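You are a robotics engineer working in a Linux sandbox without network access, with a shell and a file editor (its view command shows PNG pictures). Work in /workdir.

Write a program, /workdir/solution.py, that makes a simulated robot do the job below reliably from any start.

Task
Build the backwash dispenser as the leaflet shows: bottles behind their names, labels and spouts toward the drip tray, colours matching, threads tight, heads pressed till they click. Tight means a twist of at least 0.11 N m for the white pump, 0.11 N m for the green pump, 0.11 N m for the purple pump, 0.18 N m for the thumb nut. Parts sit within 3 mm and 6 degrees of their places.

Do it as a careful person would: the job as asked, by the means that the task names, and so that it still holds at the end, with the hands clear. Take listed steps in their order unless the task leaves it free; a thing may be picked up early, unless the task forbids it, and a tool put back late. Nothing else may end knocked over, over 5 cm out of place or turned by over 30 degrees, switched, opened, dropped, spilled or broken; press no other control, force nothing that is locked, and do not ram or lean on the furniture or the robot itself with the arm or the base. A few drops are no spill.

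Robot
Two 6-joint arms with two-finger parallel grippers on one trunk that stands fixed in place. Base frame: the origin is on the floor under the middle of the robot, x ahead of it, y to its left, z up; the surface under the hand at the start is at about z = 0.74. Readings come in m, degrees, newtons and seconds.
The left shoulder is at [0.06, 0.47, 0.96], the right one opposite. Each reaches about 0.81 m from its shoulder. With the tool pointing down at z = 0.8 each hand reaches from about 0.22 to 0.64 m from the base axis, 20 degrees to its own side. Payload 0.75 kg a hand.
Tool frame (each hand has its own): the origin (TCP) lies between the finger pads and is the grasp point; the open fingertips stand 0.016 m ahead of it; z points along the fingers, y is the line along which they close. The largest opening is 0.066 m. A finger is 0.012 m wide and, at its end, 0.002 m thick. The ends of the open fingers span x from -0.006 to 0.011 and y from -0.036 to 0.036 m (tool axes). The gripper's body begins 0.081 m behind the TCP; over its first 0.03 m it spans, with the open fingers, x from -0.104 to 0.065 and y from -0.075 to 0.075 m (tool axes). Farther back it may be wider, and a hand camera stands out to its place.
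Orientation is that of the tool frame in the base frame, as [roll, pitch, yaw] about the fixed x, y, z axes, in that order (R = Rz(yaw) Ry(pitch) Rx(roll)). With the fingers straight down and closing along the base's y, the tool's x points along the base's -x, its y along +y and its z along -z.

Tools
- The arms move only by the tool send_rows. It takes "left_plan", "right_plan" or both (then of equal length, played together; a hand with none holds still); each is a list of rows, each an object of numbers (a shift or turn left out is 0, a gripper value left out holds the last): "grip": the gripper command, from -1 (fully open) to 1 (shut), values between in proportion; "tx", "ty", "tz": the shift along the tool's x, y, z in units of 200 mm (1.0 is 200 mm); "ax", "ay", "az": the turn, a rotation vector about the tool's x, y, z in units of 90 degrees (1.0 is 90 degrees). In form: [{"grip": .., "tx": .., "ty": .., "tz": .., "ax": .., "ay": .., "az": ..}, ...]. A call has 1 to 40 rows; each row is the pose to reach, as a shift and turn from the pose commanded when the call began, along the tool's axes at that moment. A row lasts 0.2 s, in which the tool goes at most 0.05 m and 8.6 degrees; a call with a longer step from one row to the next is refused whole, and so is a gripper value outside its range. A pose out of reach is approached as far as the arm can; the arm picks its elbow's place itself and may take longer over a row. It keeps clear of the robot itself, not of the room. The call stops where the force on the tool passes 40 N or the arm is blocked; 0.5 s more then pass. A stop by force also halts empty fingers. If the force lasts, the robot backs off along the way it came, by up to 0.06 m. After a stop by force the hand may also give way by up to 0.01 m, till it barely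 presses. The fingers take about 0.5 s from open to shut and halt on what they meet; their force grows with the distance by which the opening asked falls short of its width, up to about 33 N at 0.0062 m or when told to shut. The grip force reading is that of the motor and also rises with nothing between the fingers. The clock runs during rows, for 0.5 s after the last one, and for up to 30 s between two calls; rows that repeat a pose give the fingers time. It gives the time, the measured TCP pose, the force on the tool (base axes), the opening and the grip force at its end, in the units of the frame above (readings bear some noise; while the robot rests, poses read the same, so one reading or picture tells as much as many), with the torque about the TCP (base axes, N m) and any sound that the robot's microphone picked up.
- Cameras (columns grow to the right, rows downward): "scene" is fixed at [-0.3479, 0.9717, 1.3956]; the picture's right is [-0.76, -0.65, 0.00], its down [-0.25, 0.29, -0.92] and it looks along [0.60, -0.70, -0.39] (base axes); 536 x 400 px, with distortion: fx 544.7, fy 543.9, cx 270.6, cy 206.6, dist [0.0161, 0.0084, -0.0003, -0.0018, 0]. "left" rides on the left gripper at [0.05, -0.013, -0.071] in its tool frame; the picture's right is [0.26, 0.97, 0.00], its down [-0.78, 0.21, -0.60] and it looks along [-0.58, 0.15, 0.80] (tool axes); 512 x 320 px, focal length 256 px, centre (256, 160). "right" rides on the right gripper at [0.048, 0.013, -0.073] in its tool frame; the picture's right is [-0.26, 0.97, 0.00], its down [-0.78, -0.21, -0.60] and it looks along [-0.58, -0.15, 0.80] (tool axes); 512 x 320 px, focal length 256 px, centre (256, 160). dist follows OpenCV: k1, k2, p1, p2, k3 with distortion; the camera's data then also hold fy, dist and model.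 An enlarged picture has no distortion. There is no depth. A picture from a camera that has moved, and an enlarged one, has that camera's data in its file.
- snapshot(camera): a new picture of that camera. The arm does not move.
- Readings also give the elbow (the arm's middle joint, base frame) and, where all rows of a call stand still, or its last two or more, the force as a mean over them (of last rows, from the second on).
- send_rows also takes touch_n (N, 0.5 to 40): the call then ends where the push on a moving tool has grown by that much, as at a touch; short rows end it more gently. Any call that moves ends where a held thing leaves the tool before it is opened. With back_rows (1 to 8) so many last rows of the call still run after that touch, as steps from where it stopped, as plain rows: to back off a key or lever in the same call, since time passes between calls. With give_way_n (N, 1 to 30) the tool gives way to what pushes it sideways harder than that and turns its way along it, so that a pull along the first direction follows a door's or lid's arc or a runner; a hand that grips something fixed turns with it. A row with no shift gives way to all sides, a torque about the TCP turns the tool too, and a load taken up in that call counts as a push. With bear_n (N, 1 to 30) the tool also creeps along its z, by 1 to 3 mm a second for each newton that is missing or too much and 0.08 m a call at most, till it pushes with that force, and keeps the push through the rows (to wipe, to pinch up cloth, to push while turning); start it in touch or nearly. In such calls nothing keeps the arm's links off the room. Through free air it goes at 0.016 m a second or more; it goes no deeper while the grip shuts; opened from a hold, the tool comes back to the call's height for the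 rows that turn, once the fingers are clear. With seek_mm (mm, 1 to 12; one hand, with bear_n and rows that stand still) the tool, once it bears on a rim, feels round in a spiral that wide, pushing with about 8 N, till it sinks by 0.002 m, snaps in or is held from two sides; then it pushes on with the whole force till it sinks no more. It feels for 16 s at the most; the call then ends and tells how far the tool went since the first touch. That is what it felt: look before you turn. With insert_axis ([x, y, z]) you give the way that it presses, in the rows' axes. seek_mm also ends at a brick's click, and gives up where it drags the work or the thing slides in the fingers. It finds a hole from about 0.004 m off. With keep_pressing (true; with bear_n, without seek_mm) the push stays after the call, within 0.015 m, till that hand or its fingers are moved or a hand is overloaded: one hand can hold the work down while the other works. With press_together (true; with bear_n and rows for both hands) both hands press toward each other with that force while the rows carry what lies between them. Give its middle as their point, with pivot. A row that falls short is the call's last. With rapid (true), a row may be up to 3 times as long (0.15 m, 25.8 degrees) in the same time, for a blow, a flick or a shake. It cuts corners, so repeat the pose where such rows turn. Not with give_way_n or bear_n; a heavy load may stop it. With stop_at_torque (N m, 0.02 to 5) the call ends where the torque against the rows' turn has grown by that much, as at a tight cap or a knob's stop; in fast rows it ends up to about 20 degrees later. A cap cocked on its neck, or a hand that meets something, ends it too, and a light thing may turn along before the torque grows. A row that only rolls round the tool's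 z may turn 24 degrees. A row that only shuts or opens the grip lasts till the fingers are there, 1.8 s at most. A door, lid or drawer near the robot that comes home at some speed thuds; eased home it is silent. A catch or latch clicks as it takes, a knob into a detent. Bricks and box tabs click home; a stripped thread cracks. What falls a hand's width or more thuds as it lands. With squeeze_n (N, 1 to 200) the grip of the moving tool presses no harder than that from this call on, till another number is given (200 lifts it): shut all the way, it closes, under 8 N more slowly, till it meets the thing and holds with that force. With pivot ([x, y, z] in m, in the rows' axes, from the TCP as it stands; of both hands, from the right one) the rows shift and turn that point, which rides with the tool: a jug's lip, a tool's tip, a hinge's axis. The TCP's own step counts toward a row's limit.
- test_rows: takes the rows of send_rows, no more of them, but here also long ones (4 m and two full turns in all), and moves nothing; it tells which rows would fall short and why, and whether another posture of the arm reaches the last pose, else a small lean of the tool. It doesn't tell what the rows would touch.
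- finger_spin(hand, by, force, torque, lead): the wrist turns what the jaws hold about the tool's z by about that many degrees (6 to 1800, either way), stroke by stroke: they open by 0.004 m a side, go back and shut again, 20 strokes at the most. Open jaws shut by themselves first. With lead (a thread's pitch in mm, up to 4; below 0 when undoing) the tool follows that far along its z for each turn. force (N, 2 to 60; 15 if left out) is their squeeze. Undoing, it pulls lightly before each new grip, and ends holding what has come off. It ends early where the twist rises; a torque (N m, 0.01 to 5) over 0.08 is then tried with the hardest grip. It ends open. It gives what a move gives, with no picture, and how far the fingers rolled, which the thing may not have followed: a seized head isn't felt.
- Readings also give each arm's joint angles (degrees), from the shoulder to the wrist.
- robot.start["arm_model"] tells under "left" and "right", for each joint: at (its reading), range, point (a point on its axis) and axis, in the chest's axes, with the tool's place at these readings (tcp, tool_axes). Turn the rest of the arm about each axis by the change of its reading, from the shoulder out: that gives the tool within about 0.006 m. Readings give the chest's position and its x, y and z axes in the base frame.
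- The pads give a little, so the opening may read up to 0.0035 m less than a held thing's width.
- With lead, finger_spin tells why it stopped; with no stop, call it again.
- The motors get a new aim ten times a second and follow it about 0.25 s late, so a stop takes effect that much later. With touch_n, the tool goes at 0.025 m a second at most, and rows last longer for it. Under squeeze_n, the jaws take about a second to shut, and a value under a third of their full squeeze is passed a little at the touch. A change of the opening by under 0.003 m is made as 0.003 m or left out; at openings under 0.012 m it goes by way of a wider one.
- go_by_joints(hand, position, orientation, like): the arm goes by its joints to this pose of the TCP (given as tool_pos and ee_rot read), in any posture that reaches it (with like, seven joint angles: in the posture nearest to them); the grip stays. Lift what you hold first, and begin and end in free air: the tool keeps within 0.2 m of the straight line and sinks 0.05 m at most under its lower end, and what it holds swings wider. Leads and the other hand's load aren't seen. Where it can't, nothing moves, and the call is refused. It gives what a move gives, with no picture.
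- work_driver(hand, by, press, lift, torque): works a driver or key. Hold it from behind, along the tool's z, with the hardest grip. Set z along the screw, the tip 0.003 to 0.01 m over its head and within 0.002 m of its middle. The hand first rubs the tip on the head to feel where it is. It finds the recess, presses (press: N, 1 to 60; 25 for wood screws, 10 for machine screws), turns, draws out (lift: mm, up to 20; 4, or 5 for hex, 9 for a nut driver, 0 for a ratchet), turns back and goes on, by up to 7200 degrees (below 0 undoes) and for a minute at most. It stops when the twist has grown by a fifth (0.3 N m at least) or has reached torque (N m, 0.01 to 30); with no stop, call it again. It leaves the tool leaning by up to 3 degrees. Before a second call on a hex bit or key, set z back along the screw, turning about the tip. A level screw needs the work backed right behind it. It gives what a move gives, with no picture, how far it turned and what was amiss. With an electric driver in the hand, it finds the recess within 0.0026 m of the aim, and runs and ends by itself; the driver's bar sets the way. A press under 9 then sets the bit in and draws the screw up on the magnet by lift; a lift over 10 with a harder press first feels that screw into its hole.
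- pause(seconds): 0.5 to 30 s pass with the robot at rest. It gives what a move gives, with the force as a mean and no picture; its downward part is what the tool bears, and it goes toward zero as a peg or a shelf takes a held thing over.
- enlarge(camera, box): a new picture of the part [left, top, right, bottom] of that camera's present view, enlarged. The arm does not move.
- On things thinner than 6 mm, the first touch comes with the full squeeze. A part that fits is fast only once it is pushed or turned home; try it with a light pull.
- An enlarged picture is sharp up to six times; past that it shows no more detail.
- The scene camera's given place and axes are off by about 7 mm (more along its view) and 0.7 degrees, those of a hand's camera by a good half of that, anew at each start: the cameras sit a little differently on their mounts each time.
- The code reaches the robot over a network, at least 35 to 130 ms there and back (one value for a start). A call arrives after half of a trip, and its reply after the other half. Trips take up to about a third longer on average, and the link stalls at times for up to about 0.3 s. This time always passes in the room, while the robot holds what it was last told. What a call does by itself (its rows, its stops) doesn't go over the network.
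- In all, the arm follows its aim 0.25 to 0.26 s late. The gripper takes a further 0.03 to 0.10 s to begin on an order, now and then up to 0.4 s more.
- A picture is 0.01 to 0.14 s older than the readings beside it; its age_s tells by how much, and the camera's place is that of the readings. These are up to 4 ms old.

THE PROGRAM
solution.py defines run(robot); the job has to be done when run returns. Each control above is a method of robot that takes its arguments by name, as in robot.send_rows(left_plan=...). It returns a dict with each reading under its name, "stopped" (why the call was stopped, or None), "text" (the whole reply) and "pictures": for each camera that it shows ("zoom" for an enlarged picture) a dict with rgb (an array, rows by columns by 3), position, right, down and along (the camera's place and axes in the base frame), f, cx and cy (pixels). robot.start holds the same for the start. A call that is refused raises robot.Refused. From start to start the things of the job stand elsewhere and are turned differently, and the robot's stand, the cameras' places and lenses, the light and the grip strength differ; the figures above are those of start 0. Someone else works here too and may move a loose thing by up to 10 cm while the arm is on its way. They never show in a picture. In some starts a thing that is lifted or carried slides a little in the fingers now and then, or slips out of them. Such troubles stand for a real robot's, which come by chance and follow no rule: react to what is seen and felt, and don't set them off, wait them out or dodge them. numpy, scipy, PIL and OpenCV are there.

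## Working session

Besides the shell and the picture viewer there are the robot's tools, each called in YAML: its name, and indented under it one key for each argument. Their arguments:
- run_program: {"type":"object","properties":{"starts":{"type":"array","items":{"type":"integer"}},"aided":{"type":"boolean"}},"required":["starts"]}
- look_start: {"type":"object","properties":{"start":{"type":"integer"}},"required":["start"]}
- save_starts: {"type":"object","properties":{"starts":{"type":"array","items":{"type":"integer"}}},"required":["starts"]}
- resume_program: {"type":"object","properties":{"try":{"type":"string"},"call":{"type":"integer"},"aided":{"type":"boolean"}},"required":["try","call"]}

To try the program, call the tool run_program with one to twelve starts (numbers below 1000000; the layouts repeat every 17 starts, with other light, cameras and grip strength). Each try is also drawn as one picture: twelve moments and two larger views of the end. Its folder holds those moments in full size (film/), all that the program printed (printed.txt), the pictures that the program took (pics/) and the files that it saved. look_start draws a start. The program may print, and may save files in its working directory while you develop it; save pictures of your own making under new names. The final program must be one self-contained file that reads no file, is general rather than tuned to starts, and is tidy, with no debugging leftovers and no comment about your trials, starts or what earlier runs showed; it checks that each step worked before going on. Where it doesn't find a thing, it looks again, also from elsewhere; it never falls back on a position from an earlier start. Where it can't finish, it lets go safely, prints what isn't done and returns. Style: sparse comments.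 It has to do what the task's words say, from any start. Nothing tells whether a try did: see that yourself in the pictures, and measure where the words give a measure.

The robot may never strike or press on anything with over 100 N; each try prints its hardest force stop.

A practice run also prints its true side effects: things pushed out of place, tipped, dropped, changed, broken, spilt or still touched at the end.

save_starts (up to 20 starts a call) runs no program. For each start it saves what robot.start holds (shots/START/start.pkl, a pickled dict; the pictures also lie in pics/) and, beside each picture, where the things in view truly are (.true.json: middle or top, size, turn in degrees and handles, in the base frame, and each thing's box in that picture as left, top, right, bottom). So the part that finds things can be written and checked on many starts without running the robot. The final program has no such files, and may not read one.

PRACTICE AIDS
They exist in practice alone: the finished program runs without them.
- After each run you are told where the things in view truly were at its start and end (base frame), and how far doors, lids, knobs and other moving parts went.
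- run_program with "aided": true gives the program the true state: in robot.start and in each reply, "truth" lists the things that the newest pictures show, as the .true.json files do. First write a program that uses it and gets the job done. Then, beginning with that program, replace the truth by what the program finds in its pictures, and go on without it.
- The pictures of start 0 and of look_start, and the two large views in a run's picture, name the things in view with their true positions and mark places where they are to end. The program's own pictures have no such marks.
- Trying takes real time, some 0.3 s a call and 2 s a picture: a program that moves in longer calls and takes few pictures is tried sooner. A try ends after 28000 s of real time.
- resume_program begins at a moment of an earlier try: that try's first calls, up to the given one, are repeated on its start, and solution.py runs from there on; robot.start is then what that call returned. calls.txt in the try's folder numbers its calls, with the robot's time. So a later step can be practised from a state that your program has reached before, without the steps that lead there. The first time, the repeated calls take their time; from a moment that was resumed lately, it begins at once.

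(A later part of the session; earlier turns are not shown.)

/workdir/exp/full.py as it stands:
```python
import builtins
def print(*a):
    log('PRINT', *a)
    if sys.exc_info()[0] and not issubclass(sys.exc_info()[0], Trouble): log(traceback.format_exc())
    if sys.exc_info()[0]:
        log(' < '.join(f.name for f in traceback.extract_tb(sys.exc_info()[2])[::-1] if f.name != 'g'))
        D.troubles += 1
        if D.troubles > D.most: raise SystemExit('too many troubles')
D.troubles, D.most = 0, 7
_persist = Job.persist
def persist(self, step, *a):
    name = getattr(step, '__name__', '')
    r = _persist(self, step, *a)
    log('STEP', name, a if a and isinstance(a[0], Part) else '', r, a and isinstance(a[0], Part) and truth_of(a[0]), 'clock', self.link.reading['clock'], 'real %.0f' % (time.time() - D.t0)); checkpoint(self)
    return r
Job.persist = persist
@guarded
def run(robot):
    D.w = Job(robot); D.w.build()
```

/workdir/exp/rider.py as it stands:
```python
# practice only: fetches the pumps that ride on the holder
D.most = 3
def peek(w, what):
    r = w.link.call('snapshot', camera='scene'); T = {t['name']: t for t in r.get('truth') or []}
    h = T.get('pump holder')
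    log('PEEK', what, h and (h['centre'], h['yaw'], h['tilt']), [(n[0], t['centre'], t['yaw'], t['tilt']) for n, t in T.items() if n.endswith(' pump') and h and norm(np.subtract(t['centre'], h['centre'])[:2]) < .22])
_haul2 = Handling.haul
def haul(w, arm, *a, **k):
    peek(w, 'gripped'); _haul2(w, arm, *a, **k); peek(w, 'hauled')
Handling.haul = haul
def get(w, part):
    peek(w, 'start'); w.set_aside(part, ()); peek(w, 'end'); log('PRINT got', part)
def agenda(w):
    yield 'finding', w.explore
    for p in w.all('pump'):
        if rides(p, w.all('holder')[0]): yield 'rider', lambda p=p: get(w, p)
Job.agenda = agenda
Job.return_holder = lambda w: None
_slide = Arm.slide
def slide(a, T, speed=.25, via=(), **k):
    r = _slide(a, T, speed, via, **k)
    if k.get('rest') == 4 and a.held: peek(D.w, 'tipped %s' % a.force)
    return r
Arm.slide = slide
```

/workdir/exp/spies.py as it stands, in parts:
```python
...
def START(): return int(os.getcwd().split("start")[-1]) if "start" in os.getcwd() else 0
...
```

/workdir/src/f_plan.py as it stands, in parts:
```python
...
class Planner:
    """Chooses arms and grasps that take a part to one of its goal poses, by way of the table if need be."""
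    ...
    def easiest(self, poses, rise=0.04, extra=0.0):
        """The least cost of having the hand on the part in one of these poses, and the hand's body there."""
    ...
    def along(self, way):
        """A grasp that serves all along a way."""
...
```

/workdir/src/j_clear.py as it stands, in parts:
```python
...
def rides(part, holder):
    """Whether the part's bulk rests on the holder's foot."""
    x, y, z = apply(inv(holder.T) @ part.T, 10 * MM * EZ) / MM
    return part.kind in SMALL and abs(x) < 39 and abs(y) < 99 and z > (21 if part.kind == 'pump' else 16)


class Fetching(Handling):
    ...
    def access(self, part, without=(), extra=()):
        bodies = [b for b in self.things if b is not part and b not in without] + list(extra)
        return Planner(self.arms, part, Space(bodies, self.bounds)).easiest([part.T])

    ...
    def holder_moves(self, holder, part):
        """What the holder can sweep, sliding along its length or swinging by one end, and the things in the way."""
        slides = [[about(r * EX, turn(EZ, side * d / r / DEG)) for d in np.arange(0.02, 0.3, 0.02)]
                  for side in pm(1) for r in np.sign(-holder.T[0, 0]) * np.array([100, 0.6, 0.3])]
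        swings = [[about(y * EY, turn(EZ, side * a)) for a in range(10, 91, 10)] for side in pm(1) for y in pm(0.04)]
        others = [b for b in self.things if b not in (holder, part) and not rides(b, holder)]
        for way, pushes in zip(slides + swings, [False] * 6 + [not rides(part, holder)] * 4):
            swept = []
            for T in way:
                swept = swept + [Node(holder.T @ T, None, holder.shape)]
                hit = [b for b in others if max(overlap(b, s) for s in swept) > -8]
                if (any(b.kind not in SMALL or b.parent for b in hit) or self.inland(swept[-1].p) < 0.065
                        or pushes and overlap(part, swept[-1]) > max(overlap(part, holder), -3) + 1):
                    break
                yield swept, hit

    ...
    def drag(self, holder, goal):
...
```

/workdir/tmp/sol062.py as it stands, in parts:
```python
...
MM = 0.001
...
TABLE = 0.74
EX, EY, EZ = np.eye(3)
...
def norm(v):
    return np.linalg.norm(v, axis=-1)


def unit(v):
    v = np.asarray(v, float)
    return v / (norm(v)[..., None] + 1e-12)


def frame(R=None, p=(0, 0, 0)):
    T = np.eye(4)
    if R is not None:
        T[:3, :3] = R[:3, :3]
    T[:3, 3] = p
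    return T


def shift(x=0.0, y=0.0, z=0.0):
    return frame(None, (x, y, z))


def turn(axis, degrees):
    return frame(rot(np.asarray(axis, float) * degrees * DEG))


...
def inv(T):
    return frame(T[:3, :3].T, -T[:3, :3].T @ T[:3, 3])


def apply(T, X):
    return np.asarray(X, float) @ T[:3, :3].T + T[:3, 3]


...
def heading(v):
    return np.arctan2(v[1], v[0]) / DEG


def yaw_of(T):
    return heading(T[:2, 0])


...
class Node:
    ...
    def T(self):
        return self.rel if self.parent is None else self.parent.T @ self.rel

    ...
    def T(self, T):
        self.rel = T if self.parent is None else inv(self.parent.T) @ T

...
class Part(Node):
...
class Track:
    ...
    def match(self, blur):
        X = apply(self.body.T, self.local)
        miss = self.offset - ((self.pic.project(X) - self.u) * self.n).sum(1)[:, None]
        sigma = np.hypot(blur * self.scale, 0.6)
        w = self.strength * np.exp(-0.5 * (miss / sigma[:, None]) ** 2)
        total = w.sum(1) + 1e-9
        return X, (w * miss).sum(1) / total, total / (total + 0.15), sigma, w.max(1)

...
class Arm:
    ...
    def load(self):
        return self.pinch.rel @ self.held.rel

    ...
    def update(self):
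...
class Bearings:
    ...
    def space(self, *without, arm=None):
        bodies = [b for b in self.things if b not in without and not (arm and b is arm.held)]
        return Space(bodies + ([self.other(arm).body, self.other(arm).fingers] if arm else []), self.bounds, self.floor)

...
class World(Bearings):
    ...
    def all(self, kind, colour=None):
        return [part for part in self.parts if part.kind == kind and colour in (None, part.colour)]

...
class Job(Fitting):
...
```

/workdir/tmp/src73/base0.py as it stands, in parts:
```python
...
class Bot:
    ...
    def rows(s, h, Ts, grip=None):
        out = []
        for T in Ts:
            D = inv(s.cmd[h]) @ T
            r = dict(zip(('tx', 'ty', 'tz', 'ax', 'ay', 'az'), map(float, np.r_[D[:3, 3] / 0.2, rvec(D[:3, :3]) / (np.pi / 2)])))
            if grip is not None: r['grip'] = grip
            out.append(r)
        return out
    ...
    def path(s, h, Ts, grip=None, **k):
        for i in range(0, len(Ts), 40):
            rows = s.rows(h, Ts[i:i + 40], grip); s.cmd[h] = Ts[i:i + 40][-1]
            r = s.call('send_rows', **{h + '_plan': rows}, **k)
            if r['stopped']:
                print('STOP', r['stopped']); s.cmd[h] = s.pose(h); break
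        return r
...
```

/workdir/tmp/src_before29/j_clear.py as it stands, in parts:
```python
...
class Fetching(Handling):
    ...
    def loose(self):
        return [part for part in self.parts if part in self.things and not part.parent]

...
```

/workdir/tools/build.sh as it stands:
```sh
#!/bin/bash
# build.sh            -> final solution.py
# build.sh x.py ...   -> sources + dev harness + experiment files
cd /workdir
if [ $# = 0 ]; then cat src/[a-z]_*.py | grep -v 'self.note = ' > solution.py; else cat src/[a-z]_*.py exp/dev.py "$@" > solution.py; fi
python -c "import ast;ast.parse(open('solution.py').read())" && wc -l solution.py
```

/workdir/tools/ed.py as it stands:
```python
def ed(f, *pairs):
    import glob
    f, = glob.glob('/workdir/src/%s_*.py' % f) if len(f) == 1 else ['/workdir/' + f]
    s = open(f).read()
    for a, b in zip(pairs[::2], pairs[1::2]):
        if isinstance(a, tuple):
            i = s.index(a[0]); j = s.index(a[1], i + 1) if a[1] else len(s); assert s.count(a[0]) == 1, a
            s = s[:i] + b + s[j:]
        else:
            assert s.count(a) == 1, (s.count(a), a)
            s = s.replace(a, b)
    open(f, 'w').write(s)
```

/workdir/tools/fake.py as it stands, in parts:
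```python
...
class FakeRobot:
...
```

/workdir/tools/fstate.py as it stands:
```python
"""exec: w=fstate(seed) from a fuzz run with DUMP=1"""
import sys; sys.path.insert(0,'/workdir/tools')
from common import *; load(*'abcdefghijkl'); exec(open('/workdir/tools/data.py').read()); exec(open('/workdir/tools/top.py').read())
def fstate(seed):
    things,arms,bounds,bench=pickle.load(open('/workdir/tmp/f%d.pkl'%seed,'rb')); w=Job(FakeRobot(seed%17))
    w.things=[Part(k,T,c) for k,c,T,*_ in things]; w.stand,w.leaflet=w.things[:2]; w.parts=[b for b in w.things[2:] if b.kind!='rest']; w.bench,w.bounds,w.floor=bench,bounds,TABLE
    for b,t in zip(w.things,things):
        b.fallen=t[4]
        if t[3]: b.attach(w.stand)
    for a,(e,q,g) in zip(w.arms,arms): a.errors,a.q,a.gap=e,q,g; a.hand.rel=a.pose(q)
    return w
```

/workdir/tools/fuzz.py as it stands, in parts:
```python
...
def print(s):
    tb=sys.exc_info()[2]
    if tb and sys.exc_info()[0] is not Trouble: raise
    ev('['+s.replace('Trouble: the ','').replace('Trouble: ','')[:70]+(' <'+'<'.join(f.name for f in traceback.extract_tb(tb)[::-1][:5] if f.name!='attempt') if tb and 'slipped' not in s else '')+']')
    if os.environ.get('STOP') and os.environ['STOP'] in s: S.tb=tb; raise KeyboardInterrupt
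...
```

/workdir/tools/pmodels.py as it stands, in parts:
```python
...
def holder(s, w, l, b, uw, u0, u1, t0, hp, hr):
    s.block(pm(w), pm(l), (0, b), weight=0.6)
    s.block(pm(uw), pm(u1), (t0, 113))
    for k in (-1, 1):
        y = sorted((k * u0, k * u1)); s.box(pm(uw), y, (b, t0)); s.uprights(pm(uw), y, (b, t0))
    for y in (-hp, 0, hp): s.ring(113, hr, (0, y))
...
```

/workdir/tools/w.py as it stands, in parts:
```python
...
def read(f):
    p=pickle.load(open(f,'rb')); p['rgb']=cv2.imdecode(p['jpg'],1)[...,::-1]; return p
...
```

run_program:
  starts: [1,18,69,103,120,341]
  aided: true

```text
start 1: the program ran to its end; ended at 401 s after 240 calls; force stops 0; side effects: none; picture: runs/065_start1/film.png
truly, at the start (base frame, m): shampoo refill bottle middle [0.517, 0.447, 0.802], turned -103.0 degrees; conditioner refill bottle middle [0.425, 0.418, 0.802], turned -135.0 degrees; toner refill bottle middle [0.468, 0.328, 0.802], turned -51.0 degrees; locking bar middle [0.606, 0.432, 0.758], turned -86.0 degrees; drip tray middle [0.444, -0.038, 0.749], turned -86.0 degrees; drip grid middle [0.394, 0.212, 0.755], turned -84.0 degrees; white pump middle [0.421, -0.258, 0.752], turned -41.0 degrees; white pump head middle [0.587, -0.234, 0.749], turned -75.0 degrees; green pump middle [0.442, 0.061, 0.761], turned -6.0 degrees; green pump head middle [0.568, -0.397, 0.749], turned 81.0 degrees; purple pump middle [0.741, -0.227, 0.759], turned -81.0 degrees; purple pump head middle [0.596, -0.179, 0.749], turned -99.0 degrees; thumb nut middle [0.469, -0.178, 0.748], turned 158.0 degrees; thumb nut middle [0.47, -0.368, 0.748], turned -144.0 degrees; pump holder middle [0.702, -0.184, 0.796], turned -86.0 degrees; dispenser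 stand middle [0.588, 0.102, 0.804], turned -88.0 degrees
truly, at the end (base frame, m): shampoo refill bottle middle [0.517, 0.447, 0.802], turned -103.0 degrees; conditioner refill bottle middle [0.425, 0.418, 0.802], turned -135.0 degrees; toner refill bottle middle [0.468, 0.328, 0.802], turned -51.0 degrees; locking bar middle [0.606, 0.432, 0.758], turned -86.0 degrees; drip tray middle [0.444, -0.038, 0.749], turned -86.0 degrees; drip grid middle [0.394, 0.212, 0.755], turned -84.0 degrees; white pump middle [0.421, -0.258, 0.752], turned -41.0 degrees; white pump head middle [0.587, -0.234, 0.749], turned -75.0 degrees; green pump middle [0.442, 0.061, 0.761], turned -6.0 degrees; green pump head middle [0.375, -0.023, 0.749], turned -177.0 degrees; purple pump middle [0.516, -0.269, 0.755], turned -132.0 degrees; purple pump head middle [0.596, -0.179, 0.749], turned -99.0 degrees; thumb nut middle [0.469, -0.178, 0.748], turned 158.0 degrees; thumb nut middle [0.47, -0.368, 0.748], turned -144.0 degrees; pump holder middle [0.455, -0.442, 0.796], turned -150.0 degrees

start 18: the program ran to its end; ended at 423 s after 239 calls; force stops 0; side effects: none; picture: runs/065_start18/film.png
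truly, at the start (base frame, m): shampoo refill bottle middle [0.517, 0.447, 0.802], turned -103.0 degrees; conditioner refill bottle middle [0.425, 0.418, 0.802], turned -135.0 degrees; toner refill bottle middle [0.468, 0.329, 0.802], turned -51.0 degrees; locking bar middle [0.606, 0.432, 0.758], turned -86.0 degrees; drip tray middle [0.444, -0.038, 0.749], turned -86.0 degrees; drip grid middle [0.394, 0.212, 0.755], turned -84.0 degrees; white pump middle [0.421, -0.257, 0.752], turned -41.0 degrees; white pump head middle [0.587, -0.234, 0.749], turned -75.0 degrees; green pump middle [0.442, 0.061, 0.761], turned -6.0 degrees; green pump head middle [0.568, -0.397, 0.749], turned 81.0 degrees; purple pump middle [0.742, -0.227, 0.759], turned -81.0 degrees; purple pump head middle [0.596, -0.179, 0.749], turned -99.0 degrees; thumb nut middle [0.469, -0.178, 0.748], turned 158.0 degrees; thumb nut middle [0.47, -0.368, 0.748], turned -144.0 degrees; dispenser stand middle [0.588, 0.102, 0.804], turned -88.0 degrees; bar rest middle [0.606, 0.432, 0.747], turned -86.0 degrees
truly, at the end (base frame, m): shampoo refill bottle middle [0.517, 0.447, 0.802], turned -103.0 degrees; conditioner refill bottle middle [0.425, 0.418, 0.802], turned -135.0 degrees; toner refill bottle middle [0.468, 0.329, 0.802], turned -51.0 degrees; locking bar middle [0.606, 0.432, 0.758], turned -86.0 degrees; drip tray middle [0.444, -0.038, 0.749], turned -86.0 degrees; drip grid middle [0.394, 0.212, 0.755], turned -84.0 degrees; white pump middle [0.421, -0.257, 0.752], turned -41.0 degrees; white pump head middle [0.365, 0.038, 0.749], turned -28.0 degrees; green pump middle [0.442, 0.061, 0.761], turned -6.0 degrees; green pump head middle [0.568, -0.397, 0.749], turned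 81.0 degrees; purple pump middle [0.356, -0.078, 0.751], turned -117.0 degrees; purple pump head middle [0.596, -0.179, 0.749], turned -99.0 degrees; thumb nut middle [0.469, -0.178, 0.748], turned 158.0 degrees; thumb nut middle [0.47, -0.368, 0.748], turned -144.0 degrees

start 69: the program ran to its end; ended at 306 s after 185 calls; force stops 0; side effects: none; picture: runs/065_start69/film.png
truly, at the start (base frame, m): shampoo refill bottle middle [0.517, 0.447, 0.802], turned -103.0 degrees; conditioner refill bottle middle [0.425, 0.418, 0.802], turned -135.0 degrees; toner refill bottle middle [0.468, 0.328, 0.802], turned -51.0 degrees; locking bar middle [0.606, 0.432, 0.758], turned -86.0 degrees; drip tray middle [0.444, -0.038, 0.749], turned -86.0 degrees; drip grid middle [0.394, 0.212, 0.755], turned -84.0 degrees; white pump middle [0.421, -0.258, 0.752], turned -41.0 degrees; white pump head middle [0.587, -0.234, 0.749], turned -75.0 degrees; green pump middle [0.442, 0.061, 0.761], turned -6.0 degrees; green pump head middle [0.568, -0.397, 0.749], turned 81.0 degrees; purple pump middle [0.741, -0.227, 0.759], turned -81.0 degrees; purple pump head middle [0.596, -0.179, 0.749], turned -99.0 degrees; thumb nut middle [0.469, -0.178, 0.748], turned 158.0 degrees; thumb nut middle [0.47, -0.368, 0.748], turned -144.0 degrees; dispenser stand middle [0.588, 0.102, 0.804], turned -88.0 degrees; pump holder middle [0.702, -0.184, 0.796], turned -86.0 degrees
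truly, at the end (base frame, m): shampoo refill bottle middle [0.517, 0.447, 0.802], turned -103.0 degrees; conditioner refill bottle middle [0.425, 0.418, 0.802], turned -135.0 degrees; toner refill bottle middle [0.468, 0.328, 0.802], turned -51.0 degrees; locking bar middle [0.606, 0.432, 0.758], turned -86.0 degrees; drip tray middle [0.444, -0.038, 0.749], turned -86.0 degrees; drip grid middle [0.394, 0.212, 0.755], turned -84.0 degrees; white pump middle [0.421, -0.258, 0.752], turned -41.0 degrees; white pump head middle [0.587, -0.234, 0.749], turned -75.0 degrees; green pump middle [0.442, 0.061, 0.761], turned -6.0 degrees; green pump head middle [0.568, -0.397, 0.749], turned 81.0 degrees; purple pump middle [0.559, -0.087, 0.752], turned 8.0 degrees; purple pump head middle [0.596, -0.179, 0.749], turned -99.0 degrees; thumb nut middle [0.469, -0.178, 0.748], turned 158.0 degrees; thumb nut middle [0.47, -0.368, 0.748], turned -144.0 degrees

start 103: the program ran to its end; ended at 364 s after 225 calls; force stops 0; side effects: none; picture: runs/065_start103/film.png
truly, at the start (base frame, m): shampoo refill bottle middle [0.517, 0.447, 0.802], turned -103.0 degrees; conditioner refill bottle middle [0.425, 0.418, 0.802], turned -135.0 degrees; toner refill bottle middle [0.468, 0.328, 0.802], turned -51.0 degrees; locking bar middle [0.606, 0.432, 0.758], turned -86.0 degrees; drip tray middle [0.444, -0.038, 0.749], turned -86.0 degrees; drip grid middle [0.394, 0.212, 0.755], turned -84.0 degrees; white pump middle [0.421, -0.258, 0.752], turned -41.0 degrees; white pump head middle [0.587, -0.234, 0.749], turned -75.0 degrees; green pump middle [0.442, 0.061, 0.761], turned -6.0 degrees; green pump head middle [0.568, -0.397, 0.749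], turned 81.0 degrees; purple pump middle [0.741, -0.227, 0.759], turned -81.0 degrees; purple pump head middle [0.596, -0.179, 0.749], turned -99.0 degrees; thumb nut middle [0.469, -0.178, 0.748], turned 158.0 degrees; thumb nut middle [0.47, -0.368, 0.748], turned -144.0 degrees
truly, at the end (base frame, m): shampoo refill bottle middle [0.517, 0.447, 0.802], turned -103.0 degrees; conditioner refill bottle middle [0.425, 0.418, 0.802], turned -135.0 degrees; toner refill bottle middle [0.468, 0.328, 0.802], turned -51.0 degrees; locking bar middle [0.606, 0.432, 0.758], turned -86.0 degrees; drip tray middle [0.444, -0.038, 0.749], turned -86.0 degrees; drip grid middle [0.394, 0.212, 0.755], turned -84.0 degrees; white pump middle [0.421, -0.258, 0.752], turned -41.0 degrees; white pump head middle [0.363, 0.039, 0.749], turned -28.0 degrees; green pump middle [0.442, 0.061, 0.761], turned -6.0 degrees; green pump head middle [0.568, -0.397, 0.749], turned 81.0 degrees; purple pump middle [0.77, -0.261, 0.752], turned 74.0 degrees; purple pump head middle [0.369, -0.082, 0.749], turned -148.0 degrees; thumb nut middle [0.469, -0.178, 0.748], turned 158.0 degrees; thumb nut middle [0.47, -0.368, 0.748], turned -144.0 degrees; pump holder middle [0.707, -0.192, 0.796], turned -142.0 degrees; dispenser stand middle [0.588, 0.102, 0.804], turned -88.0 degrees
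SystemExit: too many troubles

start 120: the program ran to its end; ended at 294 s after 164 calls; force stops 0; side effects: none; picture: runs/065_start120/film.png
truly, at the start (base frame, m): shampoo refill bottle middle [0.517, 0.447, 0.802], turned -103.0 degrees; conditioner refill bottle middle [0.425, 0.418, 0.802], turned -135.0 degrees; toner refill bottle middle [0.468, 0.329, 0.802], turned -51.0 degrees; locking bar middle [0.606, 0.432, 0.758], turned -86.0 degrees; drip tray middle [0.444, -0.038, 0.749], turned -86.0 degrees; drip grid middle [0.394, 0.212, 0.755], turned -84.0 degrees; white pump middle [0.421, -0.257, 0.752], turned -41.0 degrees; white pump head middle [0.587, -0.234, 0.749], turned -75.0 degrees; green pump middle [0.442, 0.061, 0.761], turned -6.0 degrees; green pump head middle [0.568, -0.397, 0.749], turned 81.0 degrees; purple pump middle [0.742, -0.227, 0.759], turned -81.0 degrees; purple pump head middle [0.596, -0.179, 0.749], turned -99.0 degrees; thumb nut middle [0.469, -0.178, 0.748], turned 158.0 degrees; thumb nut middle [0.47, -0.368, 0.748], turned -144.0 degrees; dispenser stand middle [0.588, 0.102, 0.804], turned -88.0 degrees; pump holder middle [0.702, -0.184, 0.796], turned -86.0 degrees
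truly, at the end (base frame, m): shampoo refill bottle middle [0.517, 0.447, 0.802], turned -103.0 degrees; conditioner refill bottle middle [0.425, 0.418, 0.802], turned -135.0 degrees; toner refill bottle middle [0.468, 0.329, 0.802], turned -51.0 degrees; locking bar middle [0.606, 0.432, 0.758], turned -86.0 degrees; drip tray middle [0.444, -0.038, 0.749], turned -86.0 degrees; drip grid middle [0.394, 0.212, 0.755], turned -84.0 degrees; white pump middle [0.421, -0.257, 0.752], turned -41.0 degrees; white pump head middle [0.587, -0.234, 0.749], turned -75.0 degrees; green pump middle [0.442, 0.061, 0.761], turned -6.0 degrees; green pump head middle [0.568, -0.397, 0.749], turned 81.0 degrees; purple pump middle [0.356, -0.079, 0.752], turned -112.0 degrees; purple pump head middle [0.596, -0.179, 0.749], turned -99.0 degrees; thumb nut middle [0.469, -0.178, 0.748], turned 158.0 degrees; thumb nut middle [0.47, -0.368, 0.748], turned -144.0 degrees

start 341: the program ran to its end; ended at 353 s after 199 calls; force stops 0; side effects: none; picture: runs/065_start341/film.png
truly, at the start (base frame, m): shampoo refill bottle middle [0.517, 0.447, 0.802], turned -103.0 degrees; conditioner refill bottle middle [0.425, 0.418, 0.802], turned -135.0 degrees; toner refill bottle middle [0.468, 0.329, 0.802], turned -51.0 degrees; locking bar middle [0.606, 0.432, 0.758], turned -86.0 degrees; drip tray middle [0.444, -0.038, 0.749], turned -86.0 degrees; drip grid middle [0.394, 0.212, 0.755], turned -84.0 degrees; white pump middle [0.421, -0.257, 0.752], turned -41.0 degrees; white pump head middle [0.587, -0.234, 0.749], turned -75.0 degrees; green pump middle [0.442, 0.061, 0.761], turned -6.0 degrees; green pump head middle [0.568, -0.397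, 0.749], turned 81.0 degrees; purple pump middle [0.742, -0.227, 0.759], turned -81.0 degrees; purple pump head middle [0.596, -0.179, 0.749], turned -99.0 degrees; thumb nut middle [0.469, -0.178, 0.748], turned 158.0 degrees; thumb nut middle [0.47, -0.368, 0.748], turned -144.0 degrees; dispenser stand middle [0.588, 0.102, 0.804], turned -88.0 degrees; pump holder middle [0.702, -0.184, 0.796], turned -86.0 degrees
truly, at the end (base frame, m): shampoo refill bottle middle [0.517, 0.447, 0.802], turned -103.0 degrees; conditioner refill bottle middle [0.425, 0.418, 0.802], turned -135.0 degrees; toner refill bottle middle [0.468, 0.329, 0.802], turned -51.0 degrees; locking bar middle [0.606, 0.432, 0.758], turned -86.0 degrees; drip tray middle [0.444, -0.038, 0.749], turned -86.0 degrees; drip grid middle [0.394, 0.212, 0.755], turned -84.0 degrees; white pump middle [0.421, -0.257, 0.752], turned -41.0 degrees; white pump head middle [0.587, -0.234, 0.749], turned -75.0 degrees; green pump middle [0.442, 0.061, 0.761], turned -6.0 degrees; green pump head middle [0.377, -0.023, 0.749], turned -178.0 degrees; purple pump middle [0.4, -0.13, 0.755], turned -153.0 degrees; purple pump head middle [0.596, -0.179, 0.749], turned -99.0 degrees; thumb nut middle [0.469, -0.178, 0.748], turned 158.0 degrees; thumb nut middle [0.47, -0.368, 0.748], turned -144.0 degrees
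```

```bash
cd /workdir; cat > tools/peek.py <<'EOF'
"""peek.py run starts...: collar of the purple pump in the holder's axes"""
import sys,re,numpy as np
for s in sys.argv[2:]:
    print('==',s)
    for l in open('/workdir/runs/%03d_start%s/out.txt'%(int(sys.argv[1]),s)):
        if 'PRINT' in l or 'Error' in l: print('  ',l.strip()[:90])
        m=re.match(r'\[(\d+)\] PEEK (\w+).*?(\(\[.*?\)) (\[.*\])$',l.strip())
        if not m or m[2] in('start','end'): continue
        (c,yaw,tilt),P=eval(m[3]),[p for p in eval(m[4]) if p[0]=='p']
        o='%4s %-7s holder %4.0f %4.0f y%4.0f t%2d'%(m[1],m[2],c[0]*1e3,c[1]*1e3,yaw+90,tilt)
        if P:
            _,p,py,pt=P[0]; a=np.radians(yaw+90); d=(np.array(p)-c)*1e3
            o+=' | pump %4.0f %4.0f %3.0f y%4.0f t%d rel %4.0f %4.0f'%(*np.array(p)*1e3,py,pt,d[0]*np.cos(a)+d[1]*np.sin(a),d[1]*np.cos(a)-d[0]*np.sin(a))
        print(o)
EOF
python3 tools/peek.py 65 1 18 69 103 120 341
```

```text
== 1
 131 tipped  holder  694 -188 y   3 t 0 | pump  735 -231 759 y -79 t76 rel   39  -45
 133 gripped holder  703 -187 y   5 t 0 | pump  742 -228 759 y -81 t76 rel   35  -44
 136 hauled  holder  689 -181 y -15 t 0 | pump  726 -234 759 y -76 t76 rel   49  -42
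 175 tipped  holder  684 -183 y -17 t 0 | pump  722 -236 759 y -74 t76 rel   52  -40
 177 gripped holder  688 -183 y -15 t 0 | pump  726 -235 759 y -74 t76 rel   50  -40
 181 hauled  holder  624 -303 y -40 t 0 | pump  699 -347 752 y -94 t82 rel   86   15
 207 gripped holder  624 -303 y -40 t 0 | pump  699 -347 752 y -94 t82 rel   86   15
 212 hauled  holder  455 -442 y -60 t 0
   [236] PRINT got purple pump
== 18
 128 tipped  holder  694 -186 y   4 t 0 | pump  735 -229 759 y -79 t76 rel   38  -46
 130 gripped holder  703 -185 y   5 t 0 | pump  742 -227 759 y -81 t76 rel   35  -45
 133 hauled  holder  698 -183 y  -5 t 0 | pump  736 -231 759 y -80 t76 rel   42  -45
 171 tipped  holder  690 -186 y  -6 t 0 | pump  729 -234 759 y -77 t76 rel   44  -44
 173 gripped holder  697 -185 y  -4 t 0 | pump  736 -232 759 y -78 t76 rel   42  -44
 176 hauled  holder  684 -177 y -24 t 0 | pump  717 -234 759 y -76 t76 rel   53  -39
 200 tipped  holder  678 -179 y -25 t 0 | pump  712 -236 759 y -73 t76 rel   55  -37
 202 gripped holder  683 -178 y -24 t 0 | pump  717 -234 759 y -73 t76 rel   54  -37
 206 hauled  holder  629 -259 y -41 t 0 | pump  690 -311 757 y  -8 t78 rel   80    1
   [235] PRINT got purple pump
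== 69
 117 tipped  holder  694 -188 y   4 t 0 | pump  735 -230 759 y -79 t76 rel   38  -45
 119 gripped holder  700 -187 y   6 t 0 | pump  740 -228 759 y -81 t76 rel   35  -45
 122 hauled  holder  690 -183 y -14 t 0 | pump  726 -235 759 y -77 t76 rel   48  -42
 146 tipped  holder  683 -185 y -15 t 0 | pump  721 -237 759 y -74 t76 rel   50  -40
 148 gripped holder  688 -184 y -14 t 0 | pump  726 -235 759 y -75 t76 rel   49  -40
 152 hauled  holder  637 -290 y -35 t 0 | pump  704 -334 757 y   4 t78 rel   80    2
   [181] PRINT got purple pump
== 103
 124 tipped  holder  695 -188 y   2 t 0 | pump  735 -231 759 y -80 t76 rel   38  -44
 126 gripped holder  701 -188 y   5 t 0 | pump  741 -230 759 y -81 t76 rel   36  -45
 129 hauled  holder  689 -185 y -15 t 0 | pump  726 -237 759 y -77 t76 rel   49  -41
 183 tipped  holder  680 -188 y -16 t 0 | pump  719 -240 759 y -73 t76 rel   52  -39
 185 gripped holder  688 -186 y -14 t 0 | pump  726 -237 759 y -74 t76 rel   49  -40
 188 hauled  holder  701 -187 y -37 t 0 | pump  724 -250 759 y -82 t76 rel   56  -36
 202 tipped  holder  693 -188 y -38 t 0 | pump  770 -261 752 y  74 t82 rel  106  -10
 204 gripped holder  699 -186 y -36 t 0 | pump  770 -261 752 y  74 t82 rel  102  -19
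 209 hauled  holder  707 -192 y -52 t 0 | pump  770 -261 752 y  74 t82 rel   93    7
   [215] PRINT Trouble: the holder does not go where it should.
   [223] PRINT Trouble: the purple pump is out of reach.
   [224] PRINT Trouble: the purple pump is out of reach.
   [225] PRINT Trouble: the purple pump is out of reach.
   peek(w, 'start'); w.set_aside(part, ()); peek(w, 'end'); log('PRINT got', part)
== 120
  97 tipped  holder  694 -186 y   4 t 0 | pump  735 -229 759 y -79 t76 rel   38  -46
  99 gripped holder  701 -185 y   5 t 0 | pump  741 -227 759 y -81 t76 rel   36  -45
 102 hauled  holder  690 -182 y -14 t 0 | pump  726 -234 759 y -76 t76 rel   48  -42
 125 tipped  holder  683 -183 y -15 t 0 | pump  721 -236 759 y -74 t76 rel   50  -41
 127 gripped holder  688 -183 y -14 t 0 | pump  727 -235 759 y -74 t76 rel   50  -41
 131 hauled  holder  637 -290 y -36 t 0 | pump  704 -335 757 y   4 t78 rel   81    3
   [160] PRINT got purple pump
== 341
 112 tipped  holder  695 -186 y   3 t 0 | pump  735 -230 759 y -80 t76 rel   38  -46
 114 gripped holder  703 -185 y   4 t 0 | pump  742 -228 759 y -82 t76 rel   36  -46
 117 hauled  holder  691 -181 y -15 t 0 | pump  727 -234 759 y -78 t76 rel   48  -42
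 157 tipped  holder  685 -183 y -16 t 0 | pump  722 -236 759 y -75 t76 rel   50  -41
 159 gripped holder  691 -182 y -15 t 0 | pump  728 -235 759 y -75 t76 rel   49  -42
 163 hauled  holder  612 -316 y -44 t 0 | pump  686 -370 755 y -97 t88 rel   91   13
   [195] PRINT got purple pump
```

```bash
cd /workdir && cp tmp/src73/j_clear.py src/j_clear.py && diff -r src tmp/src73; cat > tmp/m78.py <<'EOF'
exec(open('/workdir/tools/fstate.py').read())
import re
def world(run,s,n):
    d='/workdir/runs/%03d_start%d/'%(run,s)
    f=[f for f in sorted(glob.glob(d+'p*.pkl')) if int(os.path.basename(f)[1:6])>=n][0]
    P=pickle.load(open(f,'rb')); S=pickle.load(open(sorted(glob.glob(d+'state*.pkl'))[0],'rb'))
    w=Job(FakeRobot(341))
    w.things=[Part(kd,T,c) for kd,c,T in P['things']]; w.stand,w.leaflet=w.things[:2]; w.parts=[b for b in w.things[2:] if b.kind!='rest']
    vars(w).update(S['world'])
    for a,v in zip(w.arms,S['arms']): a.errors=v[2]['errors']
    return w
def table(w):
    part=w.all('pump','purple')[0]; holder=w.all('holder')[0]; home=part.T; rows=[]
    planner=Planner(w.arms,holder,w.space(*w.loose()))
    for swept,hit in list(w.holder_moves(holder,part)):
        motion=swept[-1].T@inv(holder.T); part.T=motion@home
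        a=w.access(part,w.loose(),swept[-2:])[0]; d=norm((part.p-w.arms[1].shoulder)[:2]); part.T=home
        if a<20:
            m=planner.along([holder.T]+[s.T for s in swept]); mc=m.cost if m else 12+planner.easiest([swept[-1].T],0)[0]
            rows.append((a+1.5*len(hit)+.1*len(swept)+.3*mc,a,len(hit),mc,norm(swept[-1].p-holder.p)/MM,yaw_of(motion),d/MM))
    return sorted(rows)
if __name__=='__main__':
  for run,s in (64,103),(65,103),(64,120),(64,18):
    H=[int(m) for m in re.findall(r'\[(\d+)\] PEEK gripped',open('/workdir/runs/%03d_start%d/out.txt'%(run,s)).read())]
    for n in H[:2]:
        w=world(run,s,n-8); R=table(w); print(run,s,n,w.arms[1].errors[:3].round(1))
        for r in [r for r in R if r[4]<60][:2]+[r for r in R if r[4]>=60][:2]: print('    cost %.1f access %.1f hit %d move %.1f  shift %.0f yaw %.0f dist %.0f'%r)
EOF
time python3 tmp/m78.py
```

```text
64 103 125 [0.8 0.  0.4]
    cost 6.4 access 6.0 hit 0 move 1.2  shift 7 yaw -10 dist 712
    cost 6.5 access 5.9 hit 0 move 1.2  shift 14 yaw -20 dist 701
    cost 9.2 access 8.3 hit 0 move 1.3  shift 119 yaw -23 dist 664
    cost 9.3 access 8.2 hit 0 move 1.3  shift 139 yaw -27 dist 652
64 103 146 [0.8 0.  0.4]
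    cost 9.6 access 9.3 hit 0 move 0.7  shift 7 yaw -10 dist 707
    cost 9.7 access 9.4 hit 0 move 0.7  shift 7 yaw -10 dist 719
65 103 126 [0.7 0.1 0.4]
    cost 6.3 access 5.7 hit 0 move 1.3  shift 14 yaw -20 dist 702
    cost 7.1 access 6.3 hit 0 move 1.9  shift 14 yaw 20 dist 719
    cost 18.8 access 16.1 hit 1 move 1.4  shift 158 yaw -31 dist 640
    cost 18.9 access 16.1 hit 1 move 1.4  shift 177 yaw -34 dist 626
65 103 185 [0.7 0.1 0.4]
    cost 9.4 access 4.6 hit 0 move 13.6  shift 51 yaw -80 dist 674
    cost 9.6 access 4.9 hit 0 move 12.6  shift 57 yaw -90 dist 666
    cost 12.6 access 11.8 hit 0 move 0.6  shift 119 yaw -23 dist 613
    cost 14.7 access 12.3 hit 1 move 0.6  shift 139 yaw -27 dist 594
64 120 135 [0.8 0.1 0.4]
    cost 6.5 access 6.1 hit 0 move 1.2  shift 7 yaw -10 dist 718
    cost 6.7 access 6.2 hit 0 move 1.2  shift 14 yaw -20 dist 706
    cost 9.9 access 8.8 hit 0 move 1.2  shift 139 yaw -27 dist 657
    cost 10.0 access 9.0 hit 0 move 1.2  shift 119 yaw -23 dist 670
64 120 171 [0.8 0.1 0.4]
    cost 8.9 access 8.5 hit 0 move 0.7  shift 14 yaw -20 dist 696
    cost 10.9 access 10.5 hit 0 move 0.7  shift 14 yaw -20 dist 719
64 18 124 [0.8 0.1 0.2]
    cost 7.3 access 6.9 hit 0 move 1.1  shift 7 yaw -10 dist 723
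    cost 7.4 access 6.7 hit 0 move 1.6  shift 14 yaw 20 dist 726
    cost 8.1 access 7.2 hit 0 move 1.2  shift 119 yaw -23 dist 675
    cost 8.2 access 7.2 hit 0 move 1.2  shift 139 yaw -27 dist 663
64 18 149 [0.8 0.1 0.2]
    cost 12.1 access 4.5 hit 2 move 12.6  shift 57 yaw -90 dist 669
    cost 12.5 access 4.6 hit 2 move 13.7  shift 51 yaw -80 dist 677
    cost 11.1 access 10.3 hit 0 move 0.6  shift 119 yaw -23 dist 616
    cost 15.7 access 15.1 hit 0 move 0.6  shift 100 yaw -19 dist 634
real	0m49.420s
user	0m49.490s
sys	0m0.077s
```

```bash
cd /workdir && cat > tmp/ed74.py <<'EOF'
from ed import ed
ed('j', '''class Fetching(Handling):
''', '''def ridden(part, holder, swept):
    """Where a part on the holder's foot gets to; a tube that hangs down to the table trails behind."""
    T, end = part.T, -98 * MM * EZ
    if part.kind != 'pump' or apply(T, end)[2] > TABLE + 7 * MM:
        return swept[-1].T @ inv(holder.T) @ T
    for s in swept:
        collar, tip = apply(s.T @ inv(holder.T), part.p), apply(T, end)
        T = shift(*collar) @ turn(EZ, heading(collar - tip) - heading(T[:3, 2])) @ frame(T)
    return T


class Fetching(Handling):
''', '''            motion = swept[-1].T @ inv(holder.T)
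            part.T = motion @ home if part in riders else home
''', '''            part.T = ridden(part, holder, swept) if part in riders else home
''', '''(cost, swept, hit, motion), key''', '''(cost, swept, hit), key''', '''_, swept, hit, motion = best''', '''_, swept, hit = best''',
'''        self.drag(holder, swept[-1].T)
        for b in riders:
            b.T = motion @ b.T
''', '''        ends = [(b, ridden(b, holder, swept)) for b in riders if rides(b, holder)]
        self.drag(holder, swept[-1].T)
        for b, T in ends:
            b.T = T
''')
EOF
PYTHONPATH=tools python3 tmp/ed74.py; sed -i 's/part.T=motion@home/part.T=ridden(part,holder,swept); rel=(heading(part.T[:3,2])-yaw_of(swept[-1].T)-90+90)%180-90/; s/d\/MM))/d\/MM,rel))/; s/dist %.0f/dist %.0f rel %.0f/; s/r\[4\]>=60\]\[:2\]/r[4]>=60][:3]/' tmp/m78.py; time python3 tmp/m78.py
```

```text
64 103 125 [0.8 0.  0.4]
    cost 9.3 access 8.8 hit 0 move 1.3  shift 7 yaw 10 dist 734 rel -12
    cost 9.4 access 8.9 hit 0 move 1.2  shift 40 yaw 0 dist 736 rel 3
    cost 3.3 access 2.2 hit 0 move 1.3  shift 139 yaw -27 dist 652 rel -90
    cost 3.4 access 1.9 hit 0 move 2.1  shift 179 yaw -17 dist 658 rel 87
    cost 4.4 access 3.0 hit 0 move 2.1  shift 160 yaw -15 dist 666 rel 73
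64 103 146 [0.8 0.  0.4]
    cost 8.8 access 8.3 hit 0 move 1.2  shift 7 yaw 10 dist 730 rel -3
    cost 9.2 access 8.8 hit 0 move 0.7  shift 40 yaw 8 dist 739 rel 1
    cost 4.7 access 2.5 hit 0 move 4.4  shift 180 yaw -0 dist 661 rel 83
    cost 4.9 access 4.2 hit 0 move 0.7  shift 100 yaw -19 dist 656 rel 81
    cost 5.5 access 4.5 hit 0 move 1.4  shift 120 yaw -11 dist 659 rel 76
65 103 126 [0.7 0.1 0.4]
    cost 11.2 access 10.6 hit 0 move 1.3  shift 40 yaw 0 dist 738 rel 3
    cost 11.2 access 10.7 hit 0 move 1.3  shift 7 yaw 10 dist 736 rel -11
    cost 5.1 access 3.7 hit 0 move 2.1  shift 160 yaw -15 dist 669 rel 78
    cost 6.7 access 5.7 hit 0 move 1.4  shift 119 yaw -23 dist 666 rel 77
    cost 7.8 access 4.5 hit 1 move 1.4  shift 270 yaw -53 dist 547 rel -9
65 103 185 [0.7 0.1 0.4]
    cost 8.0 access 3.3 hit 0 move 12.6  shift 57 yaw -90 dist 666 rel -36
    cost 8.8 access 3.9 hit 0 move 13.6  shift 51 yaw -80 dist 674 rel -50
    cost 3.6 access 2.8 hit 0 move 1.2  shift 100 yaw -0 dist 655 rel 77
    cost 4.4 access 3.5 hit 0 move 1.2  shift 120 yaw -0 dist 645 rel 90
    cost 5.5 access 4.9 hit 0 move 0.6  shift 80 yaw -8 dist 656 rel 79
64 120 135 [0.8 0.1 0.4]
    cost 10.2 access 9.7 hit 0 move 1.3  shift 7 yaw 10 dist 739 rel -11
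    cost 10.8 access 10.4 hit 0 move 1.2  shift 20 yaw 4 dist 736 rel -1
    cost 4.6 access 3.5 hit 0 move 1.2  shift 139 yaw -27 dist 657 rel -89
    cost 4.7 access 3.2 hit 0 move 2.1  shift 179 yaw -17 dist 664 rel 88
    cost 5.0 access 3.6 hit 0 move 2.1  shift 160 yaw -15 dist 672 rel 74
64 120 171 [0.8 0.1 0.4]
    cost 9.6 access 9.2 hit 0 move 1.2  shift 7 yaw 10 dist 731 rel -2
    cost 12.2 access 11.9 hit 0 move 0.7  shift 20 yaw 4 dist 730 rel 8
    cost 3.7 access 2.7 hit 0 move 1.4  shift 120 yaw -11 dist 659 rel 80
    cost 4.6 access 3.9 hit 0 move 0.7  shift 100 yaw -19 dist 656 rel 84
    cost 4.8 access 3.1 hit 0 move 3.0  shift 160 yaw -0 dist 665 rel 77
64 18 124 [0.8 0.1 0.2]
    cost 10.6 access 10.1 hit 0 move 1.3  shift 7 yaw 10 dist 744 rel -11
    cost 11.1 access 10.5 hit 0 move 1.1  shift 40 yaw 0 dist 746 rel 3
    cost 3.7 access 2.2 hit 0 move 2.2  shift 179 yaw -17 dist 670 rel 87
    cost 4.1 access 3.0 hit 0 move 1.2  shift 139 yaw -27 dist 663 rel -90
    cost 8.0 access 4.7 hit 1 move 1.2  shift 270 yaw -53 dist 558 rel -10
64 18 149 [0.8 0.1 0.2]
    cost 9.9 access 9.3 hit 0 move 1.1  shift 14 yaw 20 dist 735 rel -4
    cost 11.1 access 3.4 hit 2 move 12.6  shift 57 yaw -90 dist 669 rel -36
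    cost 4.1 access 3.2 hit 0 move 1.2  shift 120 yaw -0 dist 648 rel 89
    cost 4.4 access 3.6 hit 0 move 1.2  shift 100 yaw -0 dist 658 rel 77
    cost 5.9 access 5.3 hit 0 move 0.6  shift 80 yaw -15 dist 651 rel -89
real	0m37.289s
user	0m37.360s
sys	0m0.072s
```

```bash
cd /workdir && cat > tmp/ed75.py <<'EOF'
from ed import ed
ed('j', '''        others = [b for b in self.things if b not in (holder, part) and not rides(b, holder)]
        for way, pushes in zip(slides + swings, [False] * 6 + [not rides(part, holder)] * 4):
''', '''        inward = unit(min((apply(inv(holder.T), arm.shoulder) * (1, 1, 0) for arm in self.arms), key=norm))
        slides += [[shift(*d * inward) for d in np.arange(0.02, 0.2, 0.02)]] * int(rides(part, holder))
        others = [b for b in self.things if b not in (holder, part) and not rides(b, holder)]
        for way, pushes in zip(slides + swings, [False] * len(slides) + [not rides(part, holder)] * 4):
''')
EOF
PYTHONPATH=tools python3 tmp/ed75.py; sed -i 's/for n in H\[:2\]/for n in H[:1]/; s/\[r for r in R if r\[4\]<60\]\[:2\]+\[r for r in R if r\[4\]>=60\]\[:3\]/R[:7]/' tmp/m78.py; python3 tmp/m78.py
```

```text
64 103 125 [0.8 0.  0.4]
    cost 3.3 access 2.2 hit 0 move 1.3  shift 139 yaw -27 dist 652 rel -90
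    cost 3.4 access 1.9 hit 0 move 2.1  shift 179 yaw -17 dist 658 rel 87
    cost 4.4 access 3.0 hit 0 move 2.1  shift 160 yaw -15 dist 666 rel 73
    cost 6.3 access 1.6 hit 2 move 3.3  shift 140 yaw 0 dist 583 rel 74
    cost 6.6 access 1.8 hit 2 move 3.3  shift 160 yaw 0 dist 563 rel 80
    cost 7.0 access 2.0 hit 2 move 3.5  shift 180 yaw 0 dist 543 rel 85
    cost 7.2 access 6.2 hit 0 move 1.3  shift 119 yaw -23 dist 664 rel 73
65 103 126 [0.7 0.1 0.4]
    cost 5.1 access 3.7 hit 0 move 2.1  shift 160 yaw -15 dist 669 rel 78
    cost 6.7 access 5.7 hit 0 move 1.4  shift 119 yaw -23 dist 666 rel 77
    cost 6.8 access 2.0 hit 2 move 3.2  shift 160 yaw -0 dist 566 rel 80
    cost 7.8 access 4.5 hit 1 move 1.4  shift 270 yaw -53 dist 547 rel -9
    cost 8.7 access 4.0 hit 2 move 3.2  shift 140 yaw -0 dist 586 rel 75
    cost 9.1 access 2.6 hit 3 move 3.6  shift 180 yaw -0 dist 546 rel 85
    cost 9.7 access 6.8 hit 0 move 5.4  shift 260 yaw -0 dist 695 rel 79
64 120 135 [0.8 0.1 0.4]
    cost 4.6 access 3.5 hit 0 move 1.2  shift 139 yaw -27 dist 657 rel -89
    cost 4.7 access 3.2 hit 0 move 2.1  shift 179 yaw -17 dist 664 rel 88
    cost 5.0 access 3.6 hit 0 move 2.1  shift 160 yaw -15 dist 672 rel 74
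    cost 7.0 access 2.2 hit 2 move 3.3  shift 160 yaw 0 dist 569 rel 80
    cost 7.0 access 2.3 hit 2 move 3.3  shift 140 yaw 0 dist 589 rel 74
    cost 7.5 access 4.2 hit 1 move 1.2  shift 270 yaw -53 dist 551 rel -10
    cost 7.7 access 6.7 hit 0 move 1.2  shift 119 yaw -23 dist 670 rel 74
64 18 124 [0.8 0.1 0.2]
    cost 3.7 access 2.2 hit 0 move 2.2  shift 179 yaw -17 dist 670 rel 87
    cost 4.1 access 3.0 hit 0 move 1.2  shift 139 yaw -27 dist 663 rel -90
    cost 7.1 access 2.1 hit 2 move 3.5  shift 180 yaw -0 dist 554 rel 85
    cost 7.6 access 2.8 hit 2 move 3.4  shift 160 yaw -0 dist 574 rel 80
    cost 8.0 access 4.7 hit 1 move 1.2  shift 270 yaw -53 dist 558 rel -10
    cost 10.6 access 10.1 hit 0 move 1.3  shift 7 yaw 10 dist 744 rel -11
    cost 11.1 access 10.5 hit 0 move 1.1  shift 40 yaw 0 dist 746 rel 3
```

```bash
cd /workdir && python3 - <<'EOF'
s=open('exp/rider.py').read()
s=s[:s.index('Job.return_holder = lambda')]
open('exp/rider.py','w').write(s)
open('exp/riderab.py','w').write('''_moves = Fetching.holder_moves
def holder_moves(w, holder, part):
    for swept, hit in _moves(w, holder, part):
        d = inv(holder.T) @ swept[0].T; straight = abs(d[0, 3]) > .012
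        if not rides(part, holder) or w.holder_trail or straight == (START() < 100): yield swept, hit
Fetching.holder_moves = holder_moves
''')
EOF
tools/build.sh exp/spies.py exp/full.py exp/rider.py exp/riderab.py
```

```text
3124 solution.py
```

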